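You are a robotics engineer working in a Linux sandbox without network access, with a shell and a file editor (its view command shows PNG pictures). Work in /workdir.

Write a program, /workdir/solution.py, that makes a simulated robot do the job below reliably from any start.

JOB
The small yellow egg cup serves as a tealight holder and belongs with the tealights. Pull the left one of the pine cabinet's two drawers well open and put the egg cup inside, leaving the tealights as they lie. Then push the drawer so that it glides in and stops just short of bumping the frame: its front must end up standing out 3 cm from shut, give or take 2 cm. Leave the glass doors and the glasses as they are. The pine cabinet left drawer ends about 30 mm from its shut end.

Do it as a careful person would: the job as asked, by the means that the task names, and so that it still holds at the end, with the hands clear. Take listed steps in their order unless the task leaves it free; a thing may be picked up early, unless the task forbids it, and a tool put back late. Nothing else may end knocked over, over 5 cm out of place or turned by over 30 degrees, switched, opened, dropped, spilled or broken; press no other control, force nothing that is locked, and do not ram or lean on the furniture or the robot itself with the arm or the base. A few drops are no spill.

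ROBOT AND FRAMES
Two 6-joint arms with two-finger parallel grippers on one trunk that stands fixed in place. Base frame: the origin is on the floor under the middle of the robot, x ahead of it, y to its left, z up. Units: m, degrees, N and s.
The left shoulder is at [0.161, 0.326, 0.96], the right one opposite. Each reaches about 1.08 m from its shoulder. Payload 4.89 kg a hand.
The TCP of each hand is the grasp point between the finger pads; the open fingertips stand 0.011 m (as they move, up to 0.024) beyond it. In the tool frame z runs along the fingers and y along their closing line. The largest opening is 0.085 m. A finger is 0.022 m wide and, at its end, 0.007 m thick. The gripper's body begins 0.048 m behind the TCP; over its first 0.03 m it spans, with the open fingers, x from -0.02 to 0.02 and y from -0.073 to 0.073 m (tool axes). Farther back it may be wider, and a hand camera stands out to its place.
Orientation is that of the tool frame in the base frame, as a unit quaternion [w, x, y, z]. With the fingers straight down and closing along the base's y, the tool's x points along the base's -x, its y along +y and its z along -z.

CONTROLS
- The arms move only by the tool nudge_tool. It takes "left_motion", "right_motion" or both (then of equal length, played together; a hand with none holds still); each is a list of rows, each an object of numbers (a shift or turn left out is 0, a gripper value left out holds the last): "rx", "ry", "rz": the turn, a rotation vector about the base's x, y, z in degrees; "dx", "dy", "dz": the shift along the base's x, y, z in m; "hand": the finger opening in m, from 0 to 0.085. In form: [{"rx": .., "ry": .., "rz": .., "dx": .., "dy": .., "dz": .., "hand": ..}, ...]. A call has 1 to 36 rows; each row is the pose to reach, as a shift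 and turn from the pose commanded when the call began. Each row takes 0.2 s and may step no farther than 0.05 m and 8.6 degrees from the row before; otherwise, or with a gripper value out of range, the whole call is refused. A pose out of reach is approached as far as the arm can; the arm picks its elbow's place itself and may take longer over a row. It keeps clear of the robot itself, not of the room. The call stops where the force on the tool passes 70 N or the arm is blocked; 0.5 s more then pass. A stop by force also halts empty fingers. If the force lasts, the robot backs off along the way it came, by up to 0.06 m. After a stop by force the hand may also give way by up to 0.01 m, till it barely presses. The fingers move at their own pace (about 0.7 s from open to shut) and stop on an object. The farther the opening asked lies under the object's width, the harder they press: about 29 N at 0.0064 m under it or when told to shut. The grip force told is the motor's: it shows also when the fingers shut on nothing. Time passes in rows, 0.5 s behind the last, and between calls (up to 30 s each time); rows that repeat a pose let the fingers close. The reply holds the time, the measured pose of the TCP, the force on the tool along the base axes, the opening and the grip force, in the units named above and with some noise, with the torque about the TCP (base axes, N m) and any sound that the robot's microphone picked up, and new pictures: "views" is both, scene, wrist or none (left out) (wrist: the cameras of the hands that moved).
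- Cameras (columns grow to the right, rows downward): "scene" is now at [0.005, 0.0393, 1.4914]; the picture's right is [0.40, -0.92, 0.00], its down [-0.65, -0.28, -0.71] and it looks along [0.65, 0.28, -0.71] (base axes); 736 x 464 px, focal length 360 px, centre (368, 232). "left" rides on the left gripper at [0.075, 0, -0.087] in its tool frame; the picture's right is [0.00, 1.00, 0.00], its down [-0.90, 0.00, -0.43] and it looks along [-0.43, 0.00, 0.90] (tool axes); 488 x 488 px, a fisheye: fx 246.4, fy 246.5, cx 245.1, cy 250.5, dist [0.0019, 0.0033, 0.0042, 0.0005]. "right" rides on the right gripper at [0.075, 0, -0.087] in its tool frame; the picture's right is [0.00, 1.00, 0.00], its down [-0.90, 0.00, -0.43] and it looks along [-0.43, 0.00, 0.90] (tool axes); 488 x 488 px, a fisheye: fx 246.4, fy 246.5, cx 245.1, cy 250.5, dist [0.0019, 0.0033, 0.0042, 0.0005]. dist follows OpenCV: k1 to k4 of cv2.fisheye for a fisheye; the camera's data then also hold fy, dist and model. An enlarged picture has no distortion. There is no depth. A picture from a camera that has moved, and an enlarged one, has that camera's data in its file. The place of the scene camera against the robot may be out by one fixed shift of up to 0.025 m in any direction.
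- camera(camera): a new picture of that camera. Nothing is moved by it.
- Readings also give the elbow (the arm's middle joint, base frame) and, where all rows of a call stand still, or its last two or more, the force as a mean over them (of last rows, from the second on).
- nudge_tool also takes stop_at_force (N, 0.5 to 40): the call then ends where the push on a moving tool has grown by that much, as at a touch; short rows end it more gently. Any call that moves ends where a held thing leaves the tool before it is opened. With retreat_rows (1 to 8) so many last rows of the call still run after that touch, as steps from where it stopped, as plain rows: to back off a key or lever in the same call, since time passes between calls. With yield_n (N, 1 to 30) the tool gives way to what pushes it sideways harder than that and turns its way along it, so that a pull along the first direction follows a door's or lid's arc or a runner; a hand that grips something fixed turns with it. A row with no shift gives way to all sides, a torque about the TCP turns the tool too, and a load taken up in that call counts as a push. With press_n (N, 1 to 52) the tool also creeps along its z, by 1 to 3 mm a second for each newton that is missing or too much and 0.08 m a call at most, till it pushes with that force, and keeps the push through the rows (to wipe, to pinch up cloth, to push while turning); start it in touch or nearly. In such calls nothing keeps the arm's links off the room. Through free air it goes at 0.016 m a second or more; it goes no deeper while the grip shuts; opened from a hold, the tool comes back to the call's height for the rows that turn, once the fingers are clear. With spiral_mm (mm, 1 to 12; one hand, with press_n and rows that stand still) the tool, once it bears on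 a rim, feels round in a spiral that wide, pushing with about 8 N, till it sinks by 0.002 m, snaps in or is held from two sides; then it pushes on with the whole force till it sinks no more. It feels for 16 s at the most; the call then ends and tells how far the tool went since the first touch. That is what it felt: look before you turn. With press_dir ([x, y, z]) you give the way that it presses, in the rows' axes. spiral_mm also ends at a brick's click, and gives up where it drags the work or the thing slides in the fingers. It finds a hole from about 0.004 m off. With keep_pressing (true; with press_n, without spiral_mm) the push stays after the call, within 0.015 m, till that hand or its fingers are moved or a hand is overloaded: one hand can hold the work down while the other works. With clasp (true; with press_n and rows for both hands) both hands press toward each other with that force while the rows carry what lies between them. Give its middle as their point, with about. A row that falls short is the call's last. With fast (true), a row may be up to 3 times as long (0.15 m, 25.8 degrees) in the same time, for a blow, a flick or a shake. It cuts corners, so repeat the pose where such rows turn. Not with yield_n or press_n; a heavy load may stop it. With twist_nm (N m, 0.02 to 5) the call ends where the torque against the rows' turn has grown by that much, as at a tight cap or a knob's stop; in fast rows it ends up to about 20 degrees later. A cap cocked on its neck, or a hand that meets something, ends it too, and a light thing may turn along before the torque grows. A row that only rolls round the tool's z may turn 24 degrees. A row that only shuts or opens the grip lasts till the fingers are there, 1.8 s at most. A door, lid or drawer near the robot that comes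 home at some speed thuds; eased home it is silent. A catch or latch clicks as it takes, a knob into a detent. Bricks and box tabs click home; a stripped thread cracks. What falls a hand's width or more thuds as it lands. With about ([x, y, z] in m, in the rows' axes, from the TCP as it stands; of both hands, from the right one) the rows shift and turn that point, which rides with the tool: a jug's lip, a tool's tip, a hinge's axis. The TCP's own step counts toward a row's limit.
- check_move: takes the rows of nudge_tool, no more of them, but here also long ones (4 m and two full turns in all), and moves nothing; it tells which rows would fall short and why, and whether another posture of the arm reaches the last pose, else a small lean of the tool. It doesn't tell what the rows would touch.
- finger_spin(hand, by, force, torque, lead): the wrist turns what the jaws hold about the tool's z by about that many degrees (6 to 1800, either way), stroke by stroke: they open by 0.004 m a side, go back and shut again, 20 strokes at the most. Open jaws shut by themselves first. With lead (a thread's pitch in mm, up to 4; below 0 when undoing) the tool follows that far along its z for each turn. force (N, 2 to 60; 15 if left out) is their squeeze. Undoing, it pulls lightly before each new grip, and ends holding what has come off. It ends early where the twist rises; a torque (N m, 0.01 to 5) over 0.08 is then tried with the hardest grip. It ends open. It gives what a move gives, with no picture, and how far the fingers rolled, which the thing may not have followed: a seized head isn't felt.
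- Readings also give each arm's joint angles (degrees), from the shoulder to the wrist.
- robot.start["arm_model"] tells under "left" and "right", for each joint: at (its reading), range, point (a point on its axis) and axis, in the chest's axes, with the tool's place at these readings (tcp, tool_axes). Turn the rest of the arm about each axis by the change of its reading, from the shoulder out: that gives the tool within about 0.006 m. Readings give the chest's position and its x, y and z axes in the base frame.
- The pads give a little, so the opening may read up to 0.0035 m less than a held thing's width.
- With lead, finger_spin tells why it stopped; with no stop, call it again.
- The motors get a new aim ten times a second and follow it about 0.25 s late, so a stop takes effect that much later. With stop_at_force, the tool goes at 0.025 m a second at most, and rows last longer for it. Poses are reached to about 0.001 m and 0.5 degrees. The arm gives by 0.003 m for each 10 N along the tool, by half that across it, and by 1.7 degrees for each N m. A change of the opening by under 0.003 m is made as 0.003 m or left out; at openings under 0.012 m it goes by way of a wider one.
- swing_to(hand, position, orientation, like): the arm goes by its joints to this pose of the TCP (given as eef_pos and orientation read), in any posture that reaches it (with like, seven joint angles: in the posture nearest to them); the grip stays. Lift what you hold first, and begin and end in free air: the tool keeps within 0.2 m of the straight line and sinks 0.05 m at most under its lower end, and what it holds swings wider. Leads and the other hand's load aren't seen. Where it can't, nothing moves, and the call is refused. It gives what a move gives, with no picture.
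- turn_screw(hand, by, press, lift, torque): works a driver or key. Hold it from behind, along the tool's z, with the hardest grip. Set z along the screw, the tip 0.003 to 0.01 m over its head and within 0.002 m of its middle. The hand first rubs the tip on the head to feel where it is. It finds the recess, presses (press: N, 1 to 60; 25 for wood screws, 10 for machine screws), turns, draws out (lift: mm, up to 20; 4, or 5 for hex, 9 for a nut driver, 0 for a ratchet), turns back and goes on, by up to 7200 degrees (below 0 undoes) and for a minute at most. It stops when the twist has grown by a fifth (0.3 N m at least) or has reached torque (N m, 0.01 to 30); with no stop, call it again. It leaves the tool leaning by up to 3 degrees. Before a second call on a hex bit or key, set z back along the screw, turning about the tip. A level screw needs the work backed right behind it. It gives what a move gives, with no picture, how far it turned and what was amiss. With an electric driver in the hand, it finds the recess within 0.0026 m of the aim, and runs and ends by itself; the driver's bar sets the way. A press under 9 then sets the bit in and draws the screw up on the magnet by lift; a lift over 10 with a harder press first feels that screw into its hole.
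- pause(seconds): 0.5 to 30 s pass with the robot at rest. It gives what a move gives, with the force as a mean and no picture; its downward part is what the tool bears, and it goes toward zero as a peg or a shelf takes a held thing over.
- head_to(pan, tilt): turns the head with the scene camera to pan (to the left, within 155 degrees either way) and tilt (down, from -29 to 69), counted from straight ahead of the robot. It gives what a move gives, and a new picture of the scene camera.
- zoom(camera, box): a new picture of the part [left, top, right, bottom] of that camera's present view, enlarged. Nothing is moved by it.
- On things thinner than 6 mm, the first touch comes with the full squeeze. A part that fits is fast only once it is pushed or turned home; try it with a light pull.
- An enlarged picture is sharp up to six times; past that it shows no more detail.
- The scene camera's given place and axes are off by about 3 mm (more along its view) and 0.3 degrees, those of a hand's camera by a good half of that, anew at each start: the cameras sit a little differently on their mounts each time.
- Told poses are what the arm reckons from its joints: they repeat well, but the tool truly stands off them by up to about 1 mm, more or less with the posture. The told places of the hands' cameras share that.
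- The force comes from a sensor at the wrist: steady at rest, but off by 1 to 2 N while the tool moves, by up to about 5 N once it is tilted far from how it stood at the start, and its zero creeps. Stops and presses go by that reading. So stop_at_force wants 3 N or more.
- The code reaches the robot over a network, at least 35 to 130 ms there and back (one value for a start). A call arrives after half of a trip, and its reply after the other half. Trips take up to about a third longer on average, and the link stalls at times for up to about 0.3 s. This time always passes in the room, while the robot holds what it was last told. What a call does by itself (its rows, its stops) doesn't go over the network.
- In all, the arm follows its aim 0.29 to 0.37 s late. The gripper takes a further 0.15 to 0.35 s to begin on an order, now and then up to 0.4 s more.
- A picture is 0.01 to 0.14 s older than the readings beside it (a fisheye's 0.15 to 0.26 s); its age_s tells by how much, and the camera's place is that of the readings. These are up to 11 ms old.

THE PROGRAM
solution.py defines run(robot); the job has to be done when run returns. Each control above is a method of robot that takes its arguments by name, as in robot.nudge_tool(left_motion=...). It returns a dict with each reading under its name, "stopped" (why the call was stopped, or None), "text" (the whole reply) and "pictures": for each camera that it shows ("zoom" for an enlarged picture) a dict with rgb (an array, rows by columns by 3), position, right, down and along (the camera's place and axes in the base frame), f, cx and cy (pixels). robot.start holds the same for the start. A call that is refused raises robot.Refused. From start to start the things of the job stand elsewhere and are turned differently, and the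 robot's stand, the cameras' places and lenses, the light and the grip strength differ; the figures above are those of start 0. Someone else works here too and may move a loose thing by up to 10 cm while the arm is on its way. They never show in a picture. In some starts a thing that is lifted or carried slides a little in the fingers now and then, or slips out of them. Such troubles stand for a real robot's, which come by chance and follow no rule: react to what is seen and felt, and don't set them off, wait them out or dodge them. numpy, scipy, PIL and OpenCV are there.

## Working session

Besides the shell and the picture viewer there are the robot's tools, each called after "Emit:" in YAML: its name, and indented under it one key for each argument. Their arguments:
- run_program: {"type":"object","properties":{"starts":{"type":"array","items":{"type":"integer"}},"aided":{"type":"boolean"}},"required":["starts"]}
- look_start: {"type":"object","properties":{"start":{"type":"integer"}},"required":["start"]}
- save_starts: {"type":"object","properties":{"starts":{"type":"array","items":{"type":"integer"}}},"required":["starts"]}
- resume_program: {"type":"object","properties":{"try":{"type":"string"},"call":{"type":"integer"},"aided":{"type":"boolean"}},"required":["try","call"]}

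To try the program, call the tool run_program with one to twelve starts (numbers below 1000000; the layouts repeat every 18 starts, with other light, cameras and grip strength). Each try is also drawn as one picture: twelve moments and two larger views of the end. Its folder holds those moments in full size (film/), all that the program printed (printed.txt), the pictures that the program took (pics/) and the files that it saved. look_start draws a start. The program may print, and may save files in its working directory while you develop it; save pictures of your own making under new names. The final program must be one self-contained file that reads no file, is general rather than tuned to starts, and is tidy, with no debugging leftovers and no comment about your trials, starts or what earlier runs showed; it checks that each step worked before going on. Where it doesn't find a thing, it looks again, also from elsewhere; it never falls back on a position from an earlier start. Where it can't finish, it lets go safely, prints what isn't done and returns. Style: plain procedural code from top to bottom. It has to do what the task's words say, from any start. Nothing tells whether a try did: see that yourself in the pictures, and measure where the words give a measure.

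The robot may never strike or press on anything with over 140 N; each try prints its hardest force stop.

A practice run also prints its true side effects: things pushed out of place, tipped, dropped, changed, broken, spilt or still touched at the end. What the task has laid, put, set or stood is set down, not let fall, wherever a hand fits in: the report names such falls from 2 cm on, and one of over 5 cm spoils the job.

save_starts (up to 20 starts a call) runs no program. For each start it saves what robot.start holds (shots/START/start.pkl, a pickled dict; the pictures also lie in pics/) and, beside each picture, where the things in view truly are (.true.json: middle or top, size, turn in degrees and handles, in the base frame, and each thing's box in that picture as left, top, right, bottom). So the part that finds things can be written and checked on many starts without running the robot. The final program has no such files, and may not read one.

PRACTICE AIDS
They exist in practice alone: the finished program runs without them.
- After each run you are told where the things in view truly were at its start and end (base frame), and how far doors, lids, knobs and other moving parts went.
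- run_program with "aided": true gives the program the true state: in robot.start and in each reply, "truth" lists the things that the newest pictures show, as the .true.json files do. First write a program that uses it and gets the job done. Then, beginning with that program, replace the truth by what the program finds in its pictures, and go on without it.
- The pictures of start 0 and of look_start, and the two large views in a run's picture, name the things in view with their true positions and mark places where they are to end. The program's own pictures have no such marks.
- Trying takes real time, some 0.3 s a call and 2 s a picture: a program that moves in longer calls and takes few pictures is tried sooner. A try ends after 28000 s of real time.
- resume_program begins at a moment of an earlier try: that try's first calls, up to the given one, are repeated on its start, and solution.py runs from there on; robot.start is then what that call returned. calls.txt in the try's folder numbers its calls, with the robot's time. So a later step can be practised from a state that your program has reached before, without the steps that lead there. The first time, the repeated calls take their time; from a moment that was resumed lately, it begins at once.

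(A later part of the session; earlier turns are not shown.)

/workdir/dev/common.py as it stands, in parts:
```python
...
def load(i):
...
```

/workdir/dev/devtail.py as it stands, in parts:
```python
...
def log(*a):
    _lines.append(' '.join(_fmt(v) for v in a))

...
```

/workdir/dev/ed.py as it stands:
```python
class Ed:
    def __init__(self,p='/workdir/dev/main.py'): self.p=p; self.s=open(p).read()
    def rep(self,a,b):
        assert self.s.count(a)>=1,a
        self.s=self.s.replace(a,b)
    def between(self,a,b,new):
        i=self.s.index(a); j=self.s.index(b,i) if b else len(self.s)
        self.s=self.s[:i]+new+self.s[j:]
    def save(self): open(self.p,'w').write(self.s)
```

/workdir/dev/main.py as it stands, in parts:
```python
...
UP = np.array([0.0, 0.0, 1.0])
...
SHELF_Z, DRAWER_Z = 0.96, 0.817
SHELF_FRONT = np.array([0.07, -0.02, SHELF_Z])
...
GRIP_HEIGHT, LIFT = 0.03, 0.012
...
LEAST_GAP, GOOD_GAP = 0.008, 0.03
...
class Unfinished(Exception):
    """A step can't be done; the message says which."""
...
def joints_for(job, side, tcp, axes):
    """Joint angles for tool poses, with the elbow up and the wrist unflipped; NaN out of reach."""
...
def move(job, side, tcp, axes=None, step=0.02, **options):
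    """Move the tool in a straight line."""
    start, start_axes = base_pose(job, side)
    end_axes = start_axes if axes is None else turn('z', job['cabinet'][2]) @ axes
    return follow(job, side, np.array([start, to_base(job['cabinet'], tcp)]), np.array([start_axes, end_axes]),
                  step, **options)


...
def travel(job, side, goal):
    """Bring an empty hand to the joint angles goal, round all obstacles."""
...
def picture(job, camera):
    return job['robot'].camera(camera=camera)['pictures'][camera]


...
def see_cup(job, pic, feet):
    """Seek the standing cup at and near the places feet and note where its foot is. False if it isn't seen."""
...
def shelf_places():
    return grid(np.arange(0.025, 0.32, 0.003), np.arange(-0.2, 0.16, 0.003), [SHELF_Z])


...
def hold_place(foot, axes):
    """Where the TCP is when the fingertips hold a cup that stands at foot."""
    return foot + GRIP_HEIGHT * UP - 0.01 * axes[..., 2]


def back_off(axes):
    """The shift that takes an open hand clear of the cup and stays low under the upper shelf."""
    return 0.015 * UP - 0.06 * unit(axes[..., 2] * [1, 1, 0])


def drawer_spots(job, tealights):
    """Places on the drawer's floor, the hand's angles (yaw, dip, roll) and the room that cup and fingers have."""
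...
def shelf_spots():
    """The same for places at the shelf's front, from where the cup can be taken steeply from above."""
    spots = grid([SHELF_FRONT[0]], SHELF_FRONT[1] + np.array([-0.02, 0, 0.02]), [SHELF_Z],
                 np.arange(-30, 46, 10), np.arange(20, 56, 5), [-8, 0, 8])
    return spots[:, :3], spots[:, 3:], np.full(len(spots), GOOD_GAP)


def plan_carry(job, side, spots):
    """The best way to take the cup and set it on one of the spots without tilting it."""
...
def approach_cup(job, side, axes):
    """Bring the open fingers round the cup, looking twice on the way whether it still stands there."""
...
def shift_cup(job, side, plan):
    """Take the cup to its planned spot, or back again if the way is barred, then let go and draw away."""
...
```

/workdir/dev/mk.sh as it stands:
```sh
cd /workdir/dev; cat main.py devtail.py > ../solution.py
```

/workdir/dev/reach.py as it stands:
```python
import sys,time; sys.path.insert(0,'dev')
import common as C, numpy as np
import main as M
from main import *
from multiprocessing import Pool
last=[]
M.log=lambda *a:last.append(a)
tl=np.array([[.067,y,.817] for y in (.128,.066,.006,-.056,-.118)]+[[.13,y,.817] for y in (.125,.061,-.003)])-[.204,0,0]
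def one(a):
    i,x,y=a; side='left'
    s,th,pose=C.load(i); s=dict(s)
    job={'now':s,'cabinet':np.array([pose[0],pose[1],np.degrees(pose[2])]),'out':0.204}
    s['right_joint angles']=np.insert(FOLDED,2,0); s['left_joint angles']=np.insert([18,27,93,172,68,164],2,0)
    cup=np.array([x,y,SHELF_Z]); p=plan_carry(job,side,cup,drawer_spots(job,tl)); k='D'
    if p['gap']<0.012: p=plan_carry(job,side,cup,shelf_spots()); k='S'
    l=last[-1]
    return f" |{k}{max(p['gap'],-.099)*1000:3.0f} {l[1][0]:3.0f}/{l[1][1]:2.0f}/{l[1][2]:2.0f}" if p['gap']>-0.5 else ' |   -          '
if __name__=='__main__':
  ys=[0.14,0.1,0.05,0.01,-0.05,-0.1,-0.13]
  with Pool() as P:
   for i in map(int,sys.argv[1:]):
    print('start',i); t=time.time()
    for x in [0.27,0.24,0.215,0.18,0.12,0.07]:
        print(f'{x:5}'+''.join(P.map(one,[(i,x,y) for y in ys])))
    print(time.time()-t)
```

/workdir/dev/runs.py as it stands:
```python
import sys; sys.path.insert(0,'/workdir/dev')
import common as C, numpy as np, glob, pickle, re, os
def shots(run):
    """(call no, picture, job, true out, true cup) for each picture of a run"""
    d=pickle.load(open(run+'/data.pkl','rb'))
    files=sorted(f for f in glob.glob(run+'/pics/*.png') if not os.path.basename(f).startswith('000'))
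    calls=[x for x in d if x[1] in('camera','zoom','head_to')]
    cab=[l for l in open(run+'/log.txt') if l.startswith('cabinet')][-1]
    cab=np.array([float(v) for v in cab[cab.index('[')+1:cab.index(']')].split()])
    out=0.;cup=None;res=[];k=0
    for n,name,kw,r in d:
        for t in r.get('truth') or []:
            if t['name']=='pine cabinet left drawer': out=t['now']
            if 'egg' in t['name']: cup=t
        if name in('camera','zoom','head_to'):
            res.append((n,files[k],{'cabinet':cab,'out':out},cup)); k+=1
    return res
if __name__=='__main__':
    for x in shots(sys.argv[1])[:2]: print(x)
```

Emit:
run_program:
  starts: [2,9,10,11,14]
  aided: true

```text
start 2: the program ran to its end; ended at 107 s after 49 calls; force stops 0; side effects: none; picture: runs/010_start2/film.png
truly, at the start (base frame, m): pine cabinet left drawer middle [0.811, -0.119, 0.851], slid to 0.0 (shut 0.0, open 0.215); egg cup middle [0.844, -0.218, 0.981], turned -43.0 degrees; wine glass middle [0.528, -0.362, 1.055], turned -133.0 degrees; tumbler middle [0.592, -0.335, 1.265], turned -132.0 degrees; wine glass middle [0.597, -0.291, 1.055], turned -131.0 degrees; tumbler middle [0.531, -0.4, 1.265], turned -142.0 degrees; wine glass middle [0.457, -0.431, 1.055], turned -129.0 degrees; tumbler middle [0.467, -0.463, 1.265], turned -130.0 degrees; pine cabinet right glass door middle [0.466, -0.339, 1.476], turned to 0.0 degrees (shut 0.0, open 92.0); pine cabinet left glass door middle [0.737, 0.222, 1.476], turned to 90.0 degrees (shut 0.0, open 92.0); tumbler middle [0.719, -0.212, 1.265], turned -133.0 degrees; tumbler middle [0.781, -0.15, 1.265], turned -115.0 degrees; tumbler middle [0.841, -0.087, 1.265], turned -139.0 degrees
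truly, at the end (base frame, m): pine cabinet left drawer middle [0.79, -0.098, 0.851], slid to 0.0292 (shut 0.0, open 0.215); egg cup middle [0.792, -0.201, 0.838], turned -66.0 degrees; pine cabinet left drawer inside top [0.836, -0.145, 0.817], turned -135.0 degrees; wine glass middle [0.597, -0.291, 1.055], turned -131.0 degrees; tealight middle [0.902, -0.035, 0.825], turned -129.0 degrees; pine cabinet right glass door middle [0.466, -0.339, 1.476], turned to 0.0 degrees (shut 0.0, open 92.0); wine glass middle [0.528, -0.362, 1.055], turned -133.0 degrees; pine cabinet right drawer middle [0.529, -0.402, 0.851], slid to 0.0 (shut 0.0, open 0.215); tumbler middle [0.781, -0.15, 1.265], turned -115.0 degrees; tumbler middle [0.719, -0.212, 1.265], turned -133.0 degrees
truly, parts that move: pine cabinet left drawer slides from 0 (shut) to 215 (open) mm: 0 at the start, 0 to 203.6 on the way, 29.2 at the end; pine cabinet right glass door turns from 0 (shut) to 92 (open) degrees: 0 at the start, 0 to 0 on the way, 0 at the end; pine cabinet left glass door turns from 0 (shut) to 92 (open) degrees: 90 at the start, 90 to 90 on the way, 90 at the end; pine cabinet right drawer slides from 0 (shut) to 215 (open) mm: 0 at the start, 0 to 0 on the way, 0 at the end; pine cabinet left lower door turns from 0 (shut) to 92 (open) degrees: 0 at the start, 0 to 0 on the way, 0 at the end

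start 9: the program ran to its end; ended at 56 s after 24 calls; force stops 0; side effects: none; picture: runs/010_start9/film.png
truly, at the start (base frame, m): pine cabinet left drawer middle [0.811, -0.119, 0.851], slid to 0.0 (shut 0.0, open 0.215); egg cup middle [0.892, -0.188, 0.981], turned -17.0 degrees; tumbler middle [0.531, -0.4, 1.265], turned -142.0 degrees; tumbler middle [0.592, -0.335, 1.265], turned -132.0 degrees; tumbler middle [0.467, -0.463, 1.265], turned -130.0 degrees; pine cabinet right glass door middle [0.466, -0.338, 1.476], turned to 0.0 degrees (shut 0.0, open 92.0); pine cabinet left glass door middle [0.736, 0.222, 1.476], turned to 90.0 degrees (shut 0.0, open 92.0); wine glass middle [0.591, -0.425, 1.055], turned -133.0 degrees; tumbler middle [0.719, -0.212, 1.265], turned -133.0 degrees; wine glass middle [0.521, -0.494, 1.055], turned -129.0 degrees; wine glass middle [0.661, -0.355, 1.055], turned -131.0 degrees; tumbler middle [0.782, -0.15, 1.265], turned -115.0 degrees; tumbler middle [0.841, -0.087, 1.265], turned -139.0 degrees; tumbler middle [0.904, -0.024, 1.265], turned -150.0 degrees
truly, at the end (base frame, m): pine cabinet left drawer middle [0.667, 0.026, 0.851], slid to 0.2042 (shut 0.0, open 0.215); egg cup middle [0.898, -0.287, 0.981], turned -10.0 degrees; pine cabinet left drawer inside top [0.712, -0.021, 0.817], turned -135.0 degrees; wine glass middle [0.661, -0.355, 1.055], turned -131.0 degrees; tumbler middle [0.782, -0.15, 1.265], turned -115.0 degrees; tumbler middle [0.841, -0.087, 1.265], turned -139.0 degrees; tumbler middle [0.719, -0.212, 1.265], turned -133.0 degrees; tumbler middle [0.904, -0.024, 1.265], turned -150.0 degrees; tealight middle [0.689, 0.001, 0.825], turned -121.0 degrees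; tumbler middle [0.656, -0.274, 1.265], turned -150.0 degrees; tealight middle [0.731, 0.047, 0.825], turned -134.0 degrees; wine glass middle [0.591, -0.425, 1.055], turned -133.0 degrees; tealight middle [0.778, 0.089, 0.825], turned -129.0 degrees; tealight middle [0.605, 0.009, 0.825], turned -148.0 degrees; tealight middle [0.65, 0.052, 0.825], turned -147.0 degrees; tumbler middle [0.592, -0.335, 1.265], turned -132.0 degrees
truly, parts that move: pine cabinet left drawer slides from 0 (shut) to 215 (open) mm: 0 at the start, 0 to 204.2 on the way, 204.2 at the end; pine cabinet right glass door turns from 0 (shut) to 92 (open) degrees: 0 at the start, 0 to 0 on the way, 0 at the end; pine cabinet left glass door turns from 0 (shut) to 92 (open) degrees: 90 at the start, 90 to 90 on the way, 90 at the end; pine cabinet right drawer slides from 0 (shut) to 215 (open) mm: 0 at the start, 0 to 0 on the way, 0 at the end; pine cabinet left lower door turns from 0 (shut) to 92 (open) degrees: 0 at the start, 0 to 0 on the way, 0 at the end
Stopped: the egg cup is out of reach. Not done: putting the egg cup in, pushing the drawer in

start 10: the program ran to its end; ended at 113 s after 48 calls; force stops 0; side effects: none; picture: runs/010_start10/film.png
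truly, at the start (base frame, m): pine cabinet left drawer middle [0.811, -0.119, 0.851], slid to 0.0 (shut 0.0, open 0.215); egg cup middle [0.894, -0.204, 0.981], turned 74.0 degrees; pine cabinet left drawer inside top [0.856, -0.165, 0.817], turned -135.0 degrees; tumbler middle [0.592, -0.335, 1.265], turned -132.0 degrees; tumbler middle [0.531, -0.4, 1.265], turned -142.0 degrees; pine cabinet right glass door middle [0.466, -0.339, 1.476], turned to 0.0 degrees (shut 0.0, open 92.0); tumbler middle [0.467, -0.463, 1.265], turned -130.0 degrees; tumbler middle [0.719, -0.212, 1.265], turned -133.0 degrees; coffee cup middle [0.541, -0.386, 1.523], turned -136.0 degrees; wine glass middle [0.607, -0.442, 1.055], turned -133.0 degrees; wine glass middle [0.677, -0.371, 1.055], turned -131.0 degrees; tumbler middle [0.781, -0.15, 1.265], turned -115.0 degrees; wine glass middle [0.537, -0.511, 1.055], turned -129.0 degrees; pine cabinet left glass door middle [0.737, 0.222, 1.476], turned to 90.0 degrees (shut 0.0, open 92.0)
truly, at the end (base frame, m): pine cabinet left drawer middle [0.79, -0.098, 0.851], slid to 0.0292 (shut 0.0, open 0.215); egg cup middle [0.792, -0.199, 0.838], turned 37.0 degrees; pine cabinet left drawer inside top [0.836, -0.145, 0.817], turned -135.0 degrees; tealight middle [0.813, -0.123, 0.825], turned -121.0 degrees; tealight middle [0.855, -0.077, 0.825], turned -134.0 degrees; tealight middle [0.902, -0.035, 0.825], turned -129.0 degrees; pine cabinet right glass door middle [0.466, -0.339, 1.476], turned to 0.0 degrees (shut 0.0, open 92.0); pine cabinet right drawer middle [0.529, -0.402, 0.851], slid to 0.0 (shut 0.0, open 0.215); wine glass middle [0.677, -0.371, 1.055], turned -131.0 degrees; tumbler middle [0.781, -0.15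, 1.265], turned -115.0 degrees; tumbler middle [0.719, -0.212, 1.265], turned -133.0 degrees
truly, parts that move: pine cabinet left drawer slides from 0 (shut) to 215 (open) mm: 0 at the start, 0 to 203.8 on the way, 29.2 at the end; pine cabinet right glass door turns from 0 (shut) to 92 (open) degrees: 0 at the start, 0 to 0 on the way, 0 at the end; pine cabinet left glass door turns from 0 (shut) to 92 (open) degrees: 90 at the start, 90 to 90 on the way, 90 at the end; pine cabinet right drawer slides from 0 (shut) to 215 (open) mm: 0 at the start, 0 to 0 on the way, 0 at the end; pine cabinet left lower door turns from 0 (shut) to 92 (open) degrees: 0 at the start, 0 to 0 on the way, 0 at the end

start 11: the program ran to its end; ended at 87 s after 36 calls; force stops 0; side effects: none; picture: runs/010_start11/film.png
truly, at the start (base frame, m): pine cabinet left drawer middle [0.846, -0.084, 0.851], slid to 0.0 (shut 0.0, open 0.215); egg cup middle [0.846, -0.021, 0.981], turned 141.0 degrees; tumbler middle [0.566, -0.364, 1.265], turned -142.0 degrees; tumbler middle [0.627, -0.3, 1.265], turned -132.0 degrees; pine cabinet right glass door middle [0.501, -0.303, 1.476], turned to 0.0 degrees (shut 0.0, open 92.0); tumbler middle [0.502, -0.427, 1.265], turned -130.0 degrees; tumbler middle [0.754, -0.177, 1.265], turned -133.0 degrees; tumbler middle [0.817, -0.115, 1.265], turned -115.0 degrees
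truly, at the end (base frame, m): pine cabinet left drawer middle [0.826, -0.063, 0.851], slid to 0.0295 (shut 0.0, open 0.215); egg cup middle [0.814, -0.163, 0.838], turned 80.0 degrees; pine cabinet left drawer inside top [0.871, -0.109, 0.817], turned -135.0 degrees; tealight middle [0.848, -0.088, 0.825], turned -121.0 degrees; tealight middle [0.89, -0.042, 0.825], turned -134.0 degrees; tealight middle [0.937, 0.001, 0.825], turned -129.0 degrees; pine cabinet right drawer middle [0.564, -0.367, 0.851], slid to 0.0 (shut 0.0, open 0.215); pine cabinet right glass door middle [0.501, -0.303, 1.476], turned to 0.0 degrees (shut 0.0, open 92.0); tumbler middle [0.817, -0.115, 1.265], turned -115.0 degrees; tumbler middle [0.754, -0.177, 1.265], turned -133.0 degrees
truly, parts that move: pine cabinet left drawer slides from 0 (shut) to 215 (open) mm: 0 at the start, 0 to 203.4 on the way, 29.5 at the end; pine cabinet right glass door turns from 0 (shut) to 92 (open) degrees: 0 at the start, 0 to 0 on the way, 0 at the end; pine cabinet right drawer slides from 0 (shut) to 215 (open) mm: 0 at the start, 0 to 0 on the way, 0 at the end; pine cabinet left lower door turns from 0 (shut) to 92 (open) degrees: 0 at the start, 0 to 0 on the way, 0 at the end

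start 14: the program ran to its end; ended at 186 s after 65 calls; force stops 0; side effects: none; picture: runs/010_start14/film.png
truly, at the start (base frame, m): pine cabinet left drawer middle [0.608, 0.489, 0.851], slid to 0.0 (shut 0.0, open 0.215); egg cup middle [0.647, 0.531, 0.981], turned -30.0 degrees; tumbler middle [0.608, 0.003, 1.265], turned -85.0 degrees; tumbler middle [0.606, 0.533, 1.265], turned -94.0 degrees; tumbler middle [0.608, 0.092, 1.265], turned -97.0 degrees; tumbler middle [0.609, 0.446, 1.265], turned -70.0 degrees; tumbler middle [0.606, 0.622, 1.265], turned -105.0 degrees; tumbler middle [0.609, 0.358, 1.265], turned -88.0 degrees; tumbler middle [0.606, 0.181, 1.265], turned -87.0 degrees; pine cabinet right glass door middle [0.519, 0.09, 1.476], turned to 0.0 degrees (shut 0.0, open 92.0); pine cabinet left glass door middle [0.314, 0.677, 1.476], turned to 90.0 degrees (shut 0.0, open 92.0); tumbler middle [0.608, 0.27, 1.265], turned -105.0 degrees; wine glass middle [0.663, 0.019, 1.055], turned -84.0 degrees; wine glass middle [0.663, 0.117, 1.055], turned -88.0 degrees; wine glass middle [0.662, 0.216, 1.055], turned -86.0 degrees
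truly, at the end (base frame, m): pine cabinet left drawer middle [0.578, 0.489, 0.851], slid to 0.0299 (shut 0.0, open 0.215); egg cup middle [0.652, 0.419, 0.838], turned -42.0 degrees; pine cabinet left drawer inside top [0.643, 0.488, 0.817], turned -90.0 degrees; tealight middle [0.546, 0.372, 0.825], turned -74.0 degrees; tealight middle [0.546, 0.434, 0.825], turned -104.0 degrees; tealight middle [0.548, 0.497, 0.825], turned -102.0 degrees; tealight middle [0.546, 0.557, 0.825], turned -100.0 degrees; tealight middle [0.611, 0.488, 0.825], turned -76.0 degrees; tealight middle [0.608, 0.55, 0.825], turned -89.0 degrees; tealight middle [0.548, 0.618, 0.825], turned -74.0 degrees; wine glass middle [0.662, 0.216, 1.055], turned -86.0 degrees; pine cabinet right drawer middle [0.608, 0.09, 0.851], slid to 0.0 (shut 0.0, open 0.215); tealight middle [0.611, 0.613, 0.825], turned -84.0 degrees; wine glass middle [0.663, 0.117, 1.055], turned -88.0 degrees; tumbler middle [0.609, 0.358, 1.265], turned -88.0 degrees; tumbler middle [0.608, 0.27, 1.265], turned -105.0 degrees
truly, parts that move: pine cabinet left drawer slides from 0 (shut) to 215 (open) mm: 0 at the start, 0 to 203.7 on the way, 29.9 at the end; pine cabinet right glass door turns from 0 (shut) to 92 (open) degrees: 0 at the start, 0 to 0 on the way, 0 at the end; pine cabinet left glass door turns from 0 (shut) to 92 (open) degrees: 90 at the start, 90 to 90 on the way, 90 at the end; pine cabinet right drawer slides from 0 (shut) to 215 (open) mm: 0 at the start, 0 to 0 on the way, 0 at the end; pine cabinet left lower door turns from 0 (shut) to 92 (open) degrees: 0 at the start, 0 to 0 on the way, 0 at the end
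```

```bash
cd /workdir; cp dev/main.py dev/main_v2.py; for s in 9 2; do grep -v tealight runs/010_start$s/log.txt | cut -c1-190 | tail -n +15 | head -32; echo; done; for s in 10 11 14; do echo == $s; grep -E '^(cup|carry|push|pull|out)|stopped' runs/010_start$s/log.txt | cut -c1-100; done
```

```text
  #12 camera {'camera': 'left'}
out 0.2046 seen 0.202 0.9624
  #13 t36.1 l n2 [0.5391, 0.1519, 0.8887] F[-0.5, 1.2, 2.5] w0.0664   cup[0.892, -0.188, 0.981]/0
look 0 65 0.3 0.03263 [16.29 13.47 105.5 141.3 78.39 153.9]
  #14 t41.1 l n20 [0.6084, 0.0701, 1.002] F[0.1, 0.2, 1.2] w0.0664   cup[0.892, -0.188, 0.981]/0
  #15 camera {'camera': 'left'}
rest 0.0173
  #16 camera {'camera': 'left'}
cup [0.032 -0.1186 0.96] 0.03794
look 0 35 0.3 0.02817 [18.08 27.28 93.25 172.5 68.44 163.9]
  #17 t44.0 l n8 [0.7238, -0.0321, 1.078] F[-0.7, 1.2, 2.4] w0.0664   cup[0.892, -0.188, 0.981]/0
  #18 camera {'camera': 'left'}
cup [0.2008 0.0086 0.96] 0.1331
carry [0 55 0] [-0.0346 -0.07 0.817] [-30 55 0] gaps -0.05408 0.03 0.03 -0.0588
carry [10 30 8] [0.07 -0.02 0.96] [0 30 8] gaps 0.02536 0.02441 0.03 0.02441
  #19 t50.3 l n8 [0.8345, -0.1446, 1.0102] F[-1.5, 1.0, 2.5] w0.0664   cup[0.897, -0.262, 0.981]/0
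  #20 camera {'camera': 'left'}
cup [0.2568 -0.0382 0.96] 0.1577
  #21 camera {'camera': 'left'}
cup [0.258 -0.0396 0.96] 0.2112
carry [-30 55 0] [-0.0346 -0.07 0.817] [-30 55 0] gaps -1 0.03 0.03 -1
carry [-5 30 0] [0.07 -0.02 0.96] [0 30 0] gaps 0.02556 0.02441 0.03 0.01875
  #22 t55.4 l n4 [0.8519, -0.2057, 1.01] F[-0.9, 2.0, 2.2] w0.0664   cup[0.898, -0.287, 0.981]/0
  #23 camera {'camera': 'left'}
cup [0.276 -0.055 0.96] 0.2166
  #24 camera {'camera': 'left'}
cup [0.277 -0.0554 0.96] 0.1635
carry [-30 55 0] [-0.0346 -0.07 0.817] [-30 55 0] gaps -1 0.03 0.03 -1
carry [5 20 8] [0.07 -0.04 0.96] [-20 20 8] gaps -0.02381 -0.01923 0.03 -0.01923

  #12 camera {'camera': 'left'}
out 0.2035 seen 0.202 1.02
  #13 t35.8 l n2 [0.5391, 0.1485, 0.8889] F[-3.1, 3.9, 3.3] w0.0664   cup[0.844, -0.218, 0.981]/0
look 0 65 0.3 0.03263 [16.62 13.8 105.1 141.3 78.54 154.2]
  #14 t40.4 l n18 [0.609, 0.066, 1.0017] F[-0.7, 2.0, 0.8] w0.0664   cup[0.844, -0.218, 0.981]/0
  #15 camera {'camera': 'left'}
rest 0.01782
  #16 camera {'camera': 'left'}
cup [0.033 0.0934 0.96] 0.03069
look 0 35 0.3 0.02746 [18.32 27.47 92.97 172.4 68.69 164.2]
  #17 t43.3 l n8 [0.7242, -0.0345, 1.0787] F[-2.3, 4.5, 2.6] w0.0664   cup[0.844, -0.218, 0.981]/0
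  #18 camera {'camera': 'left'}
cup [0.1888 -0.0466 0.96] 0.169
carry [0 55 0] [-0.0335 -0.07 0.817] [-30 55 0] gaps -0.0468 0.03 0.03 -0.04969
carry [0 35 0] [0.07 -0.02 0.96] [0 35 0] gaps 0.03354 0.03 0.03 0.02764
  #19 t49.9 l n8 [0.7954, -0.1681, 1.0106] F[-3.5, 3.9, 2.7] w0.0664   cup[0.844, -0.218, 0.981]/0
  #20 camera {'camera': 'left'}
cup [0.1908 -0.0478 0.96] 0.183
  #21 t52.3 l n8 [0.8119, -0.1878, 1.0045] F[-2.9, 4.6, 2.9] w0.066   cup[0.844, -0.218, 0.981]/0
  #22 camera {'camera': 'left'}
cup [0.19 -0.0482 0.96] 0.2205
  #23 t55.4 l n11 [0.8376, -0.2133, 0.9959] F[-2.7, 4.3, 2.3] w0.0664   cup[0.844, -0.218, 0.981]/0
  #24 t56.8 l n2 [0.8376, -0.2132, 0.9962] F[-2.6, 4.4, 2.9] w0.0456   cup[0.844, -0.219, 0.981]/0
  #25 t57.9 l n2 [0.8377, -0.2135, 1.0071] F[-2.5, 3.7, 1.5] w0.0456   cup[0.844, -0.219, 0.992]/0
  #26 t60.8 l n11 [0.772, -0.1084, 1.0078] F[-3.1, 3.8, 1.6] w0.0456   cup[0.778, -0.114, 0.993]/0
  #27 t63.2 l n10 [0.771, -0.1089, 0.9963] F[-2.3, 3.6, 3.3] w0.0456 stopped in row 9 (left hand): the force on the tool changed by as much as was asked; the commanded pose now lies on the r
  #28 t64.7 l n2 [0.771, -0.1089, 0.9963] F[-2.6, 4.0, 2.7] w0.0664   cup[0.777, -0.114, 0.981]/0
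  #29 t66.5 l n6 [0.729, -0.066, 1.0112] F[-2.0, 3.9, 1.7] w0.0664   cup[0.777, -0.114, 0.981]/0
  #30 camera {'camera': 'left'}
cup [0.0696 -0.0218 0.96] 0.166
carry [-5 55 0] [-0.0335 -0.07 0.817] [-30 55 0] gaps 0.03301 0.03 0.03 0.03189
  #31 t69.7 l n6 [0.7335, -0.0656, 1.013] F[-1.7, 3.1, 1.4] w0.0664   cup[0.777, -0.114, 0.981]/0

== 10
pull left [0.9397 0.171 -0.2962] [0.342 -0.4698 0.8138] 0.205 0.02877
out 0.2041 seen 0.201 1.111
cup [0.033 -0.1194 0.96] 0.02715
cup [0.2192 -0.0024 0.96] 0.1747
carry [-30 55 0] [-0.0341 -0.07 0.817] [-30 55 0] gaps -1 0.03 0.03 -1
carry [5 30 8] [0.07 -0.02 0.96] [0 30 8] gaps 0.02536 0.02443 0.03 0.02443
cup [0.2174 -0.0012 0.96] 0.2343
cup [0.2178 -0.0014 0.96] 0.2097
  #26 t66.5 l n10 [0.771, -0.1077, 0.995] F[-0.2, -4.0, 0.1] w0.0424 stopped in row 10 (left hand): 
cup [0.07 -0.0182 0.96] 0.1708
carry [-5 55 0] [-0.0341 -0.07 0.817] [-30 55 0] gaps 0.03086 0.03 0.03 0.03094
cup [0.0704 -0.017 0.96] 0.2014
cup [0.0696 -0.0176 0.96] 0.2673
  #39 t91.8 l n19 [0.667, -0.0708, 0.8663] F[0.7, -1.3, 1.3] w0.0424 stopped in row 13 (left hand): 
cup [-0.0321 -0.072 0.817] 0.1688
push left [0.9397 0.0885 -0.3304] [-0.0263 -0.0821 0.9079] 0.02041
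out 0.03079 seen 0.026 1.205
== 11
pull left [0.9397 0.0885 -0.3304] [0.342 -0.2432 0.9077] 0.205 0.02877
out 0.2036 seen 0.199 1.087
cup [0.031 0.096 0.96] 0.02428
cup [0.053 0.0386 0.96] 0.225
carry [15 60 0] [-0.0436 -0.08 0.817] [-45 60 0] gaps 0.03069 0.02871 0.03 0.02871
cup [0.0534 0.0408 0.96] 0.1773
cup [0.0528 0.0388 0.96] 0.2599
  #27 t65.6 l n18 [0.6921, -0.0339, 0.8555] F[-0.9, 0.0, 1.6] w0.0448 stopped in row 16 (left hand):
cup [-0.042 -0.0838 0.817] 0.2537
push left [0.9397 0.0885 -0.3304] [-0.0263 -0.0821 0.9079] 0.02041
out 0.0307 seen 0.028 1.188
== 14
pull right [0.6428 0.1983 -0.7399] [0.766 -0.1664 0.6209] 0.0615 0.0168
out 0.06 seen 0.062 0.8958
pull right [0.342 0.8138 -0.4698] [-0.9397 0.2962 -0.171] 0.205 0.0168
out 0.2031 seen 0.202 0.8523
cup [0.069 0.0182 0.96] 0.02631
cup [0.1344 0.0358 0.96] 0.1924
carry [0 55 0] [-0.0331 -0.07 0.817] [-30 55 0] gaps -0.006404 0.03 0.03 -0.01391
carry [10 40 0] [0.07 0 0.96] [10 40 0] gaps 0.03549 0.03 0.03 0.03549
cup [0.1508 -0.0178 0.96] 0.1918
cup [0.152 -0.0258 0.96] 0.1589
carry [0 55 0] [-0.0331 -0.07 0.817] [-30 55 0] gaps -0.02036 0.03 0.03 -0.02673
carry [0 40 0] [0.07 0 0.96] [0 40 0] gaps 0.03602 0.03 0.03 0.03007
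cup [0.153 -0.0298 0.96] 0.1838
cup [0.1536 -0.0298 0.96] 0.171
  #41 t126.5 l n9 [0.5719, 0.4903, 0.9966] F[1.6, 0.4, 0.3] w0.0429 stopped in row 8 (left hand): th
cup [0.0702 -0.003 0.96] 0.1646
carry [-15 55 0] [-0.0331 -0.07 0.817] [-30 55 0] gaps 0.03003 0.03 0.03 0.03003
cup [0.0682 -0.0032 0.96] 0.1539
cup [0.0702 -0.0016 0.96] 0.1732
  #54 t151.8 l n19 [0.4709, 0.4229, 0.8561] F[0.6, 0.3, 0.1] w0.0444 stopped in row 17 (left hand): 
cup [-0.0323 -0.0736 0.817] 0.2517
push right [0.5 0.2241 -0.8365] [-0.0215 -0.1354 0.9201] 0.01503
out 0.02987 seen 0.029 1.153
```

```bash
cd /workdir; cat > /tmp/e.py <<'E'
import sys; sys.path.insert(0,'/workdir/dev')
from ed import Ed
e=Ed()
e.rep("[-165, -90, 10, -60","[-165, -90, 8, -60")
e.between('def hold_place(','def back_off','')
e.rep('''def plan_carry(job, side, spots):
    """The best way to take the cup and set it on one of the spots without tilting it."""''','''def plan_carry(job, side, spots, beyond=0.01):
    """The best way to take the cup, held so far beyond the TCP, and set it on one of the spots without tilting it."""''')
e.rep("holds, ends = hold_place(job['cup'], axes), hold_place(feet, end_axes)","holds = job['cup'] + GRIP_HEIGHT * UP - beyond * axes[..., 2]\n    ends = feet + GRIP_HEIGHT * UP - beyond * end_axes[..., 2]")
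e.rep("return dict(axes=axes[a], foot=feet[b], end_axes=end_axes[b], gap=gap[best])","return dict(hold=holds[a], axes=axes[a], end=ends[b], end_axes=end_axes[b], gap=gap[best])")
e.rep("log('carry', angles[a],","log('carry', beyond, angles[a],")
e.rep('''def find_cup(''','''def choose_carry(job, side, spots):
    """Straight into the drawer if there is room for that, else first to the shelf's front, at a stretch if need be."""
    plan = plan_carry(job, side, spots)
    if plan['gap'] > (LEAST_GAP if np.linalg.norm(job['cup'] - SHELF_FRONT) < 0.028 else 2 * LEAST_GAP):
        return plan
    for beyond, gap in ((0.01, LEAST_GAP), (0.018, LEAST_GAP), (0.026, LEAST_GAP / 2)):
        plan = plan_carry(job, side, shelf_spots(), beyond)
        if plan['gap'] > gap:
            return plan
    raise Unfinished('the egg cup is out of reach')


def find_cup(''')
e.between('def approach_cup(','def carry_cup','''def approach_cup(job, side, plan):
    """Bring the open fingers round the cup, looking twice on the way whether it still stands there."""
    away, offset = back_off(plan['axes']), plan['hold'] - job['cup']
    travel(job, side, joints_for(job, side, plan['hold'] + away, plan['axes']))
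    for share, tolerance in ((0.6, 0.012), (0.0, 0.006)):
        before = job['cup']
        if not see_cup(job, picture(job, side), shelf_places()) or np.linalg.norm(job['cup'] - before) > tolerance:
            return False
        if not move(job, side, job['cup'] + offset + share * away, plan['axes'], step=0.006, stop_at_force=10):
            return False
    return True


''')
e.rep("""    start, end = hold_place(job['cup'], plan['axes']), hold_place(plan['foot'], plan['end_axes'])
    height = start[2] + LIFT
""","""    height = plan['hold'][2] + LIFT
""")
e.rep("((end, plan['end_axes']), (start, plan['axes']))","((plan['end'], plan['end_axes']), (plan['hold'], plan['axes']))")
e.between("        plan = plan_carry(job, side, spots)\n        if plan['gap'] < 0.015","            shift_cup(job","""        plan = choose_carry(job, side, spots)
        if approach_cup(job, side, plan):
""")
e.save()
E
python3 /tmp/e.py; cat >> dev/devtail.py <<'E'

import os as _os
RESUME = None
if RESUME:
    def find_cabinet(job):
        job.update(RESUME); job['cabinet'] = np.array(job['cabinet'])
        job['now'] = job['robot'].pause(seconds=0.5)
    _pull = pull_drawer
    def pull_drawer(job, goal=None):
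        if goal: _pull(job, goal)
E
sh dev/mk.sh; grep cabinet runs/010_start9/log.txt; grep -n "" runs/010_start9/calls.txt | tail -6 | cut -c1-150
python3 - <<'E'
s=open('/workdir/dev/reach.py').read()
a=s.index("    cup=np.array([x,y"); b=s.index("if __name__")
s=s[:a]+'''    job['cup']=np.array([x,y,SHELF_Z])
    try: p=choose_carry(job,side,drawer_spots(job,tl))
    except Unfinished: return ' |   -              '
    l=last[-1]
    return f" |{l[1]*1000:2.0f}:{p['gap']*1000:3.0f} {l[2][0]:3.0f}/{l[2][1]:2.0f}/{l[2][2]:2.0f}  "
'''+s[b:]
s=s.replace("ys=[0.14,0.1,0.05,0.01,-0.05,-0.1,-0.13]","ys=[0.1,0.05,0,-0.055,-0.1,-0.14]").replace("[0.27,0.24,0.215,0.18,0.12,0.07]","[0.3,0.277,0.25]")
open('/workdir/dev/reach.py','w').write(s)
E
OMP_NUM_THREADS=1 python3 dev/reach.py 9
```

```text
cabinet [0.7421 -0.0495 -44.81] 5.576
cabinet [0.7415 -0.0486 -44.73]
19:19 50.3 s nudge_tool
20:20 50.4 s camera
21:21 50.5 s camera
22:22 55.4 s nudge_tool
23:23 55.5 s camera
24:24 55.6 s camera
start 9
  0.3 |   -               |   -               |   -               |   -               |   -               |   -              
0.277 |   -               |   -               |26: 11   5/30/ 8   |18: 15   0/30/ 8   |18: 15  -5/30/ 0   |   -              
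 0.25 |26:  7  25/30/-8   |10: 19  20/30/-8   |10: 20   5/30/ 8   |10: 20  -5/30/ 0   |10: 19 -15/30/ 0   |18:  9 -30/30/ 0  
62.33484768867493
```

```bash
cd /workdir; sed -i "s/^RESUME = None/RESUME = {'cabinet':[0.7415,-0.0486,-44.73],'out':0.2046}/" solution.py; grep -n ^RESUME solution.py
```

```text
837:RESUME = {'cabinet':[0.7415,-0.0486,-44.73],'out':0.2046}
```

Emit:
resume_program:
  try: "runs/010_start9"
  call: 24
  aided: true

```text
start 9: the program ran to its end; ended at 135 s after 37 calls; force stops 0; side effects: none; picture: runs/011_start9/film.png
truly, at the start (base frame, m): pine cabinet left drawer middle [0.811, -0.119, 0.851], slid to 0.0 (shut 0.0, open 0.215); egg cup middle [0.892, -0.188, 0.981], turned -17.0 degrees; tumbler middle [0.531, -0.4, 1.265], turned -142.0 degrees; tumbler middle [0.592, -0.335, 1.265], turned -132.0 degrees; tumbler middle [0.467, -0.463, 1.265], turned -130.0 degrees; pine cabinet right glass door middle [0.466, -0.338, 1.476], turned to 0.0 degrees (shut 0.0, open 92.0); pine cabinet left glass door middle [0.736, 0.222, 1.476], turned to 90.0 degrees (shut 0.0, open 92.0); wine glass middle [0.591, -0.425, 1.055], turned -133.0 degrees; tumbler middle [0.719, -0.212, 1.265], turned -133.0 degrees; wine glass middle [0.521, -0.494, 1.055], turned -129.0 degrees; wine glass middle [0.661, -0.355, 1.055], turned -131.0 degrees; tumbler middle [0.782, -0.15, 1.265], turned -115.0 degrees; tumbler middle [0.841, -0.087, 1.265], turned -139.0 degrees; tumbler middle [0.904, -0.024, 1.265], turned -150.0 degrees
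truly, at the end (base frame, m): pine cabinet left drawer middle [0.79, -0.097, 0.851], slid to 0.0303 (shut 0.0, open 0.215); egg cup middle [0.792, -0.2, 0.838], turned -29.0 degrees; pine cabinet left drawer inside top [0.835, -0.144, 0.817], turned -135.0 degrees; tealight middle [0.812, -0.122, 0.825], turned -121.0 degrees; tealight middle [0.854, -0.076, 0.825], turned -134.0 degrees; tealight middle [0.901, -0.034, 0.825], turned -129.0 degrees; pine cabinet right glass door middle [0.466, -0.338, 1.476], turned to 0.0 degrees (shut 0.0, open 92.0); wine glass middle [0.661, -0.355, 1.055], turned -131.0 degrees; pine cabinet right drawer middle [0.529, -0.402, 0.851], slid to 0.0 (shut 0.0, open 0.215); tumbler middle [0.782, -0.15, 1.265], turned -115.0 degrees; tumbler middle [0.719, -0.212, 1.265], turned -133.0 degrees
truly, parts that move: pine cabinet left drawer slides from 0 (shut) to 215 (open) mm: 0 at the start, 0 to 204.2 on the way, 30.3 at the end; pine cabinet right glass door turns from 0 (shut) to 92 (open) degrees: 0 at the start, 0 to 0 on the way, 0 at the end; pine cabinet left glass door turns from 0 (shut) to 92 (open) degrees: 90 at the start, 90 to 90 on the way, 90 at the end; pine cabinet right drawer slides from 0 (shut) to 215 (open) mm: 0 at the start, 0 to 0 on the way, 0 at the end; pine cabinet left lower door turns from 0 (shut) to 92 (open) degrees: 0 at the start, 0 to 0 on the way, 0 at the end
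```

```bash
cd /workdir; grep -v tealight runs/011_start9/log.txt | sed -E 's/stopped in row ([0-9]+).*cup\[/STOP\1 cup[/' | cut -c1-150 | head -42; ls runs/011_start9/; ls runs/011_start9/pics | grep png | tr '\n' ' '; sh dev/mk.sh; cp dev/main.py dev/main_v3.py
```

```text
  #1 pause {'seconds': 0.5}
look 0 65 0.3 0.03263 [16.29 13.48 105.5 141.3 78.39 153.9]
  #2 t61.1 l n16 [0.6083, 0.0689, 1.0016] F[0.1, 0.4, 1.0] w0.0664   cup[0.898, -0.287, 0.981]/0
  #3 camera {'camera': 'left'}
rest 0.02017
  #4 camera {'camera': 'left'}
cup [0.035 -0.1158 0.96] 0.04142
look 0 35 0.3 0.02817 [18.08 27.28 93.25 172.5 68.44 163.9]
  #5 t64.2 l n8 [0.7238, -0.0312, 1.0783] F[-1.1, 1.1, 1.7] w0.0664   cup[0.898, -0.287, 0.981]/0
  #6 camera {'camera': 'left'}
cup [0.2724 -0.0558 0.96] 0.1913
carry 0.01 [-30 55 0] [-0.0346 -0.07 0.817] [-30 55 0] gaps -1 0.03 0.03 -1
carry 0.01 [-5 25 0] [0.07 -0.04 0.96] [-10 25 0] gaps -0.002151 0.002294 0.03 0.002294
carry 0.018 [-5 30 0] [0.07 -0.02 0.96] [0 30 0] gaps 0.02486 0.02878 0.03 0.0145
  #7 t74.6 l n13 [0.8467, -0.2224, 1.014] F[0.0, 1.8, 2.6] w0.0664   cup[0.898, -0.287, 0.981]/0
  #8 camera {'camera': 'left'}
cup [0.276 -0.0556 0.96] 0.265
  #9 t77.2 l n9 [0.8654, -0.2426, 1.0081] F[-0.3, 1.0, 2.5] w0.0664   cup[0.898, -0.287, 0.981]/0
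  #10 camera {'camera': 'left'}
cup [0.2768 -0.0556 0.96] 0.2132
  #11 t80.3 l n11 [0.8894, -0.2708, 0.9992] F[-0.1, 1.4, 2.5] w0.0664   cup[0.898, -0.287, 0.981]/0
  #12 t81.8 l n2 [0.8893, -0.2707, 0.9995] F[-0.7, 1.5, 3.0] w0.0456   cup[0.901, -0.285, 0.981]/0
  #13 t82.9 l n2 [0.8895, -0.2706, 1.0104] F[-0.2, 1.5, 1.8] w0.0456   cup[0.901, -0.285, 0.992]/0
  #14 t87.0 l n17 [0.7659, -0.1018, 1.0111] F[-0.2, 0.7, 2.1] w0.0456   cup[0.779, -0.115, 0.993]/0
  #15 t89.4 l n10 [0.7661, -0.1009, 0.9994] F[-0.1, 0.4, 4.0] w0.0456 STOP10 cup[0.779, -0.114, 0.981]/0
  #16 t90.9 l n2 [0.7662, -0.101, 0.9996] F[-1.0, 0.6, 3.0] w0.0664   cup[0.779, -0.115, 0.981]/0
  #17 t92.8 l n6 [0.7234, -0.0589, 1.0146] F[-0.8, 0.4, 2.5] w0.0664   cup[0.779, -0.115, 0.981]/0
  #18 camera {'camera': 'left'}
cup [0.0698 -0.0186 0.96] 0.1432
carry 0.01 [-5 55 0] [-0.0346 -0.07 0.817] [-30 55 0] gaps 0.03099 0.03 0.03 0.031
  #19 t96.2 l n7 [0.7356, -0.0607, 1.0129] F[-0.3, 0.7, 1.5] w0.0664   cup[0.779, -0.115, 0.981]/0
  #20 camera {'camera': 'left'}
cup [0.0714 -0.018 0.96] 0.2163
  #21 t98.7 l n8 [0.7522, -0.0797, 1.0074] F[-0.2, 0.6, 1.8] w0.0664   cup[0.779, -0.115, 0.981]/0
  #22 camera {'camera': 'left'}
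cup [0.0702 -0.0178 0.96] 0.2437
  #23 t101.7 l n11 [0.7754, -0.1063, 0.9979] F[-0.3, 0.8, 1.7] w0.0664   cup[0.779, -0.115, 0.981]/0
  #24 t103.2 l n2 [0.7754, -0.1063, 0.9981] F[-0.1, 0.9, 2.0] w0.0456   cup[0.781, -0.113, 0.981]/0
  #25 t104.3 l n2 [0.7753, -0.1064, 1.0102] F[0.0, 0.3, 0.5] w0.0456   cup[0.781, -0.113, 0.993]/0
  #26 t106.9 l n10 [0.666, -0.0685, 1.0103] F[1.3, 1.2, 1.0] w0.0456   cup[0.668, -0.077, 0.993]/0
  #27 t109.8 l n11 [0.6661, -0.0688, 0.885] F[1.0, 1.0, 1.5] w0.0456   cup[0.669, -0.078, 0.868]/1
  #28 t114.1 l n18 [0.6663, -0.0684, 0.855] F[1.3, 1.3, 2.3] w0.0456 STOP18 cup[0.669, -0.077, 0.838]/0
calls.txt
data.pkl
film
film.png
log.txt
pics
printed.txt
solution.py
033_left.png 037_left.png 038_left.png 040_left.png 043_left.png 045_left.png 056_left.png 058_left.png 061_left.png 073_left.png 081_left.png 
```

```bash
cd /workdir
cat > dev/sum.py <<'E'
import sys,re,glob,pickle,numpy as np
for run in sys.argv[1:]:
    L=open(run+'/log.txt').read().split('\n'); ev=[]
    d=pickle.load(open(run+'/data.pkl','rb'))
    cups=[float(l.split()[-1]) for l in L if l.startswith('cup')]
    tl=[float(l.split()[-1]) for l in L if l.startswith('tealight')]
    outs=[round((float(l.split()[3])-float(l.split()[1]))*1000) for l in L if l.startswith('out')]
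    for l in L:
        m=re.match(r'  #(\d+) t\S+ (\w) n\d+ \[(.*?)\] F\[.*?\] w(\S+) ?(.*)',l)
        if m and 'stopped' in m[5] and 'changed by as much' not in m[5]: ev.append(f'#{m[1]} {m[5][:150]}')
        elif m and 'stopped' in m[5]: ev.append(f'#{m[1]} touch z{m[3].split(",")[2]}')
        if 'REFUSED' in l or 'Traceback' in l: ev.append(l[:150])
        c=re.search(r'cup\[.*?\]/(\d+)',l)
        if c and int(c[1])>4: ev.append(f'tilt{c[1]}')
    print(run.split('/')[-1],'tl',len(tl),round(min(tl or [0]),2),[l.split()[1] for l in L if l.startswith('rest')],'cupq',max([c for c in cups if c<0.08] or [0]),min([c for c in cups if c>0.08] or [0]),'outs',outs,'carries',sum(l.startswith('carry') for l in L),list(dict.fromkeys(ev)))
E
```

```text
(no output)
```

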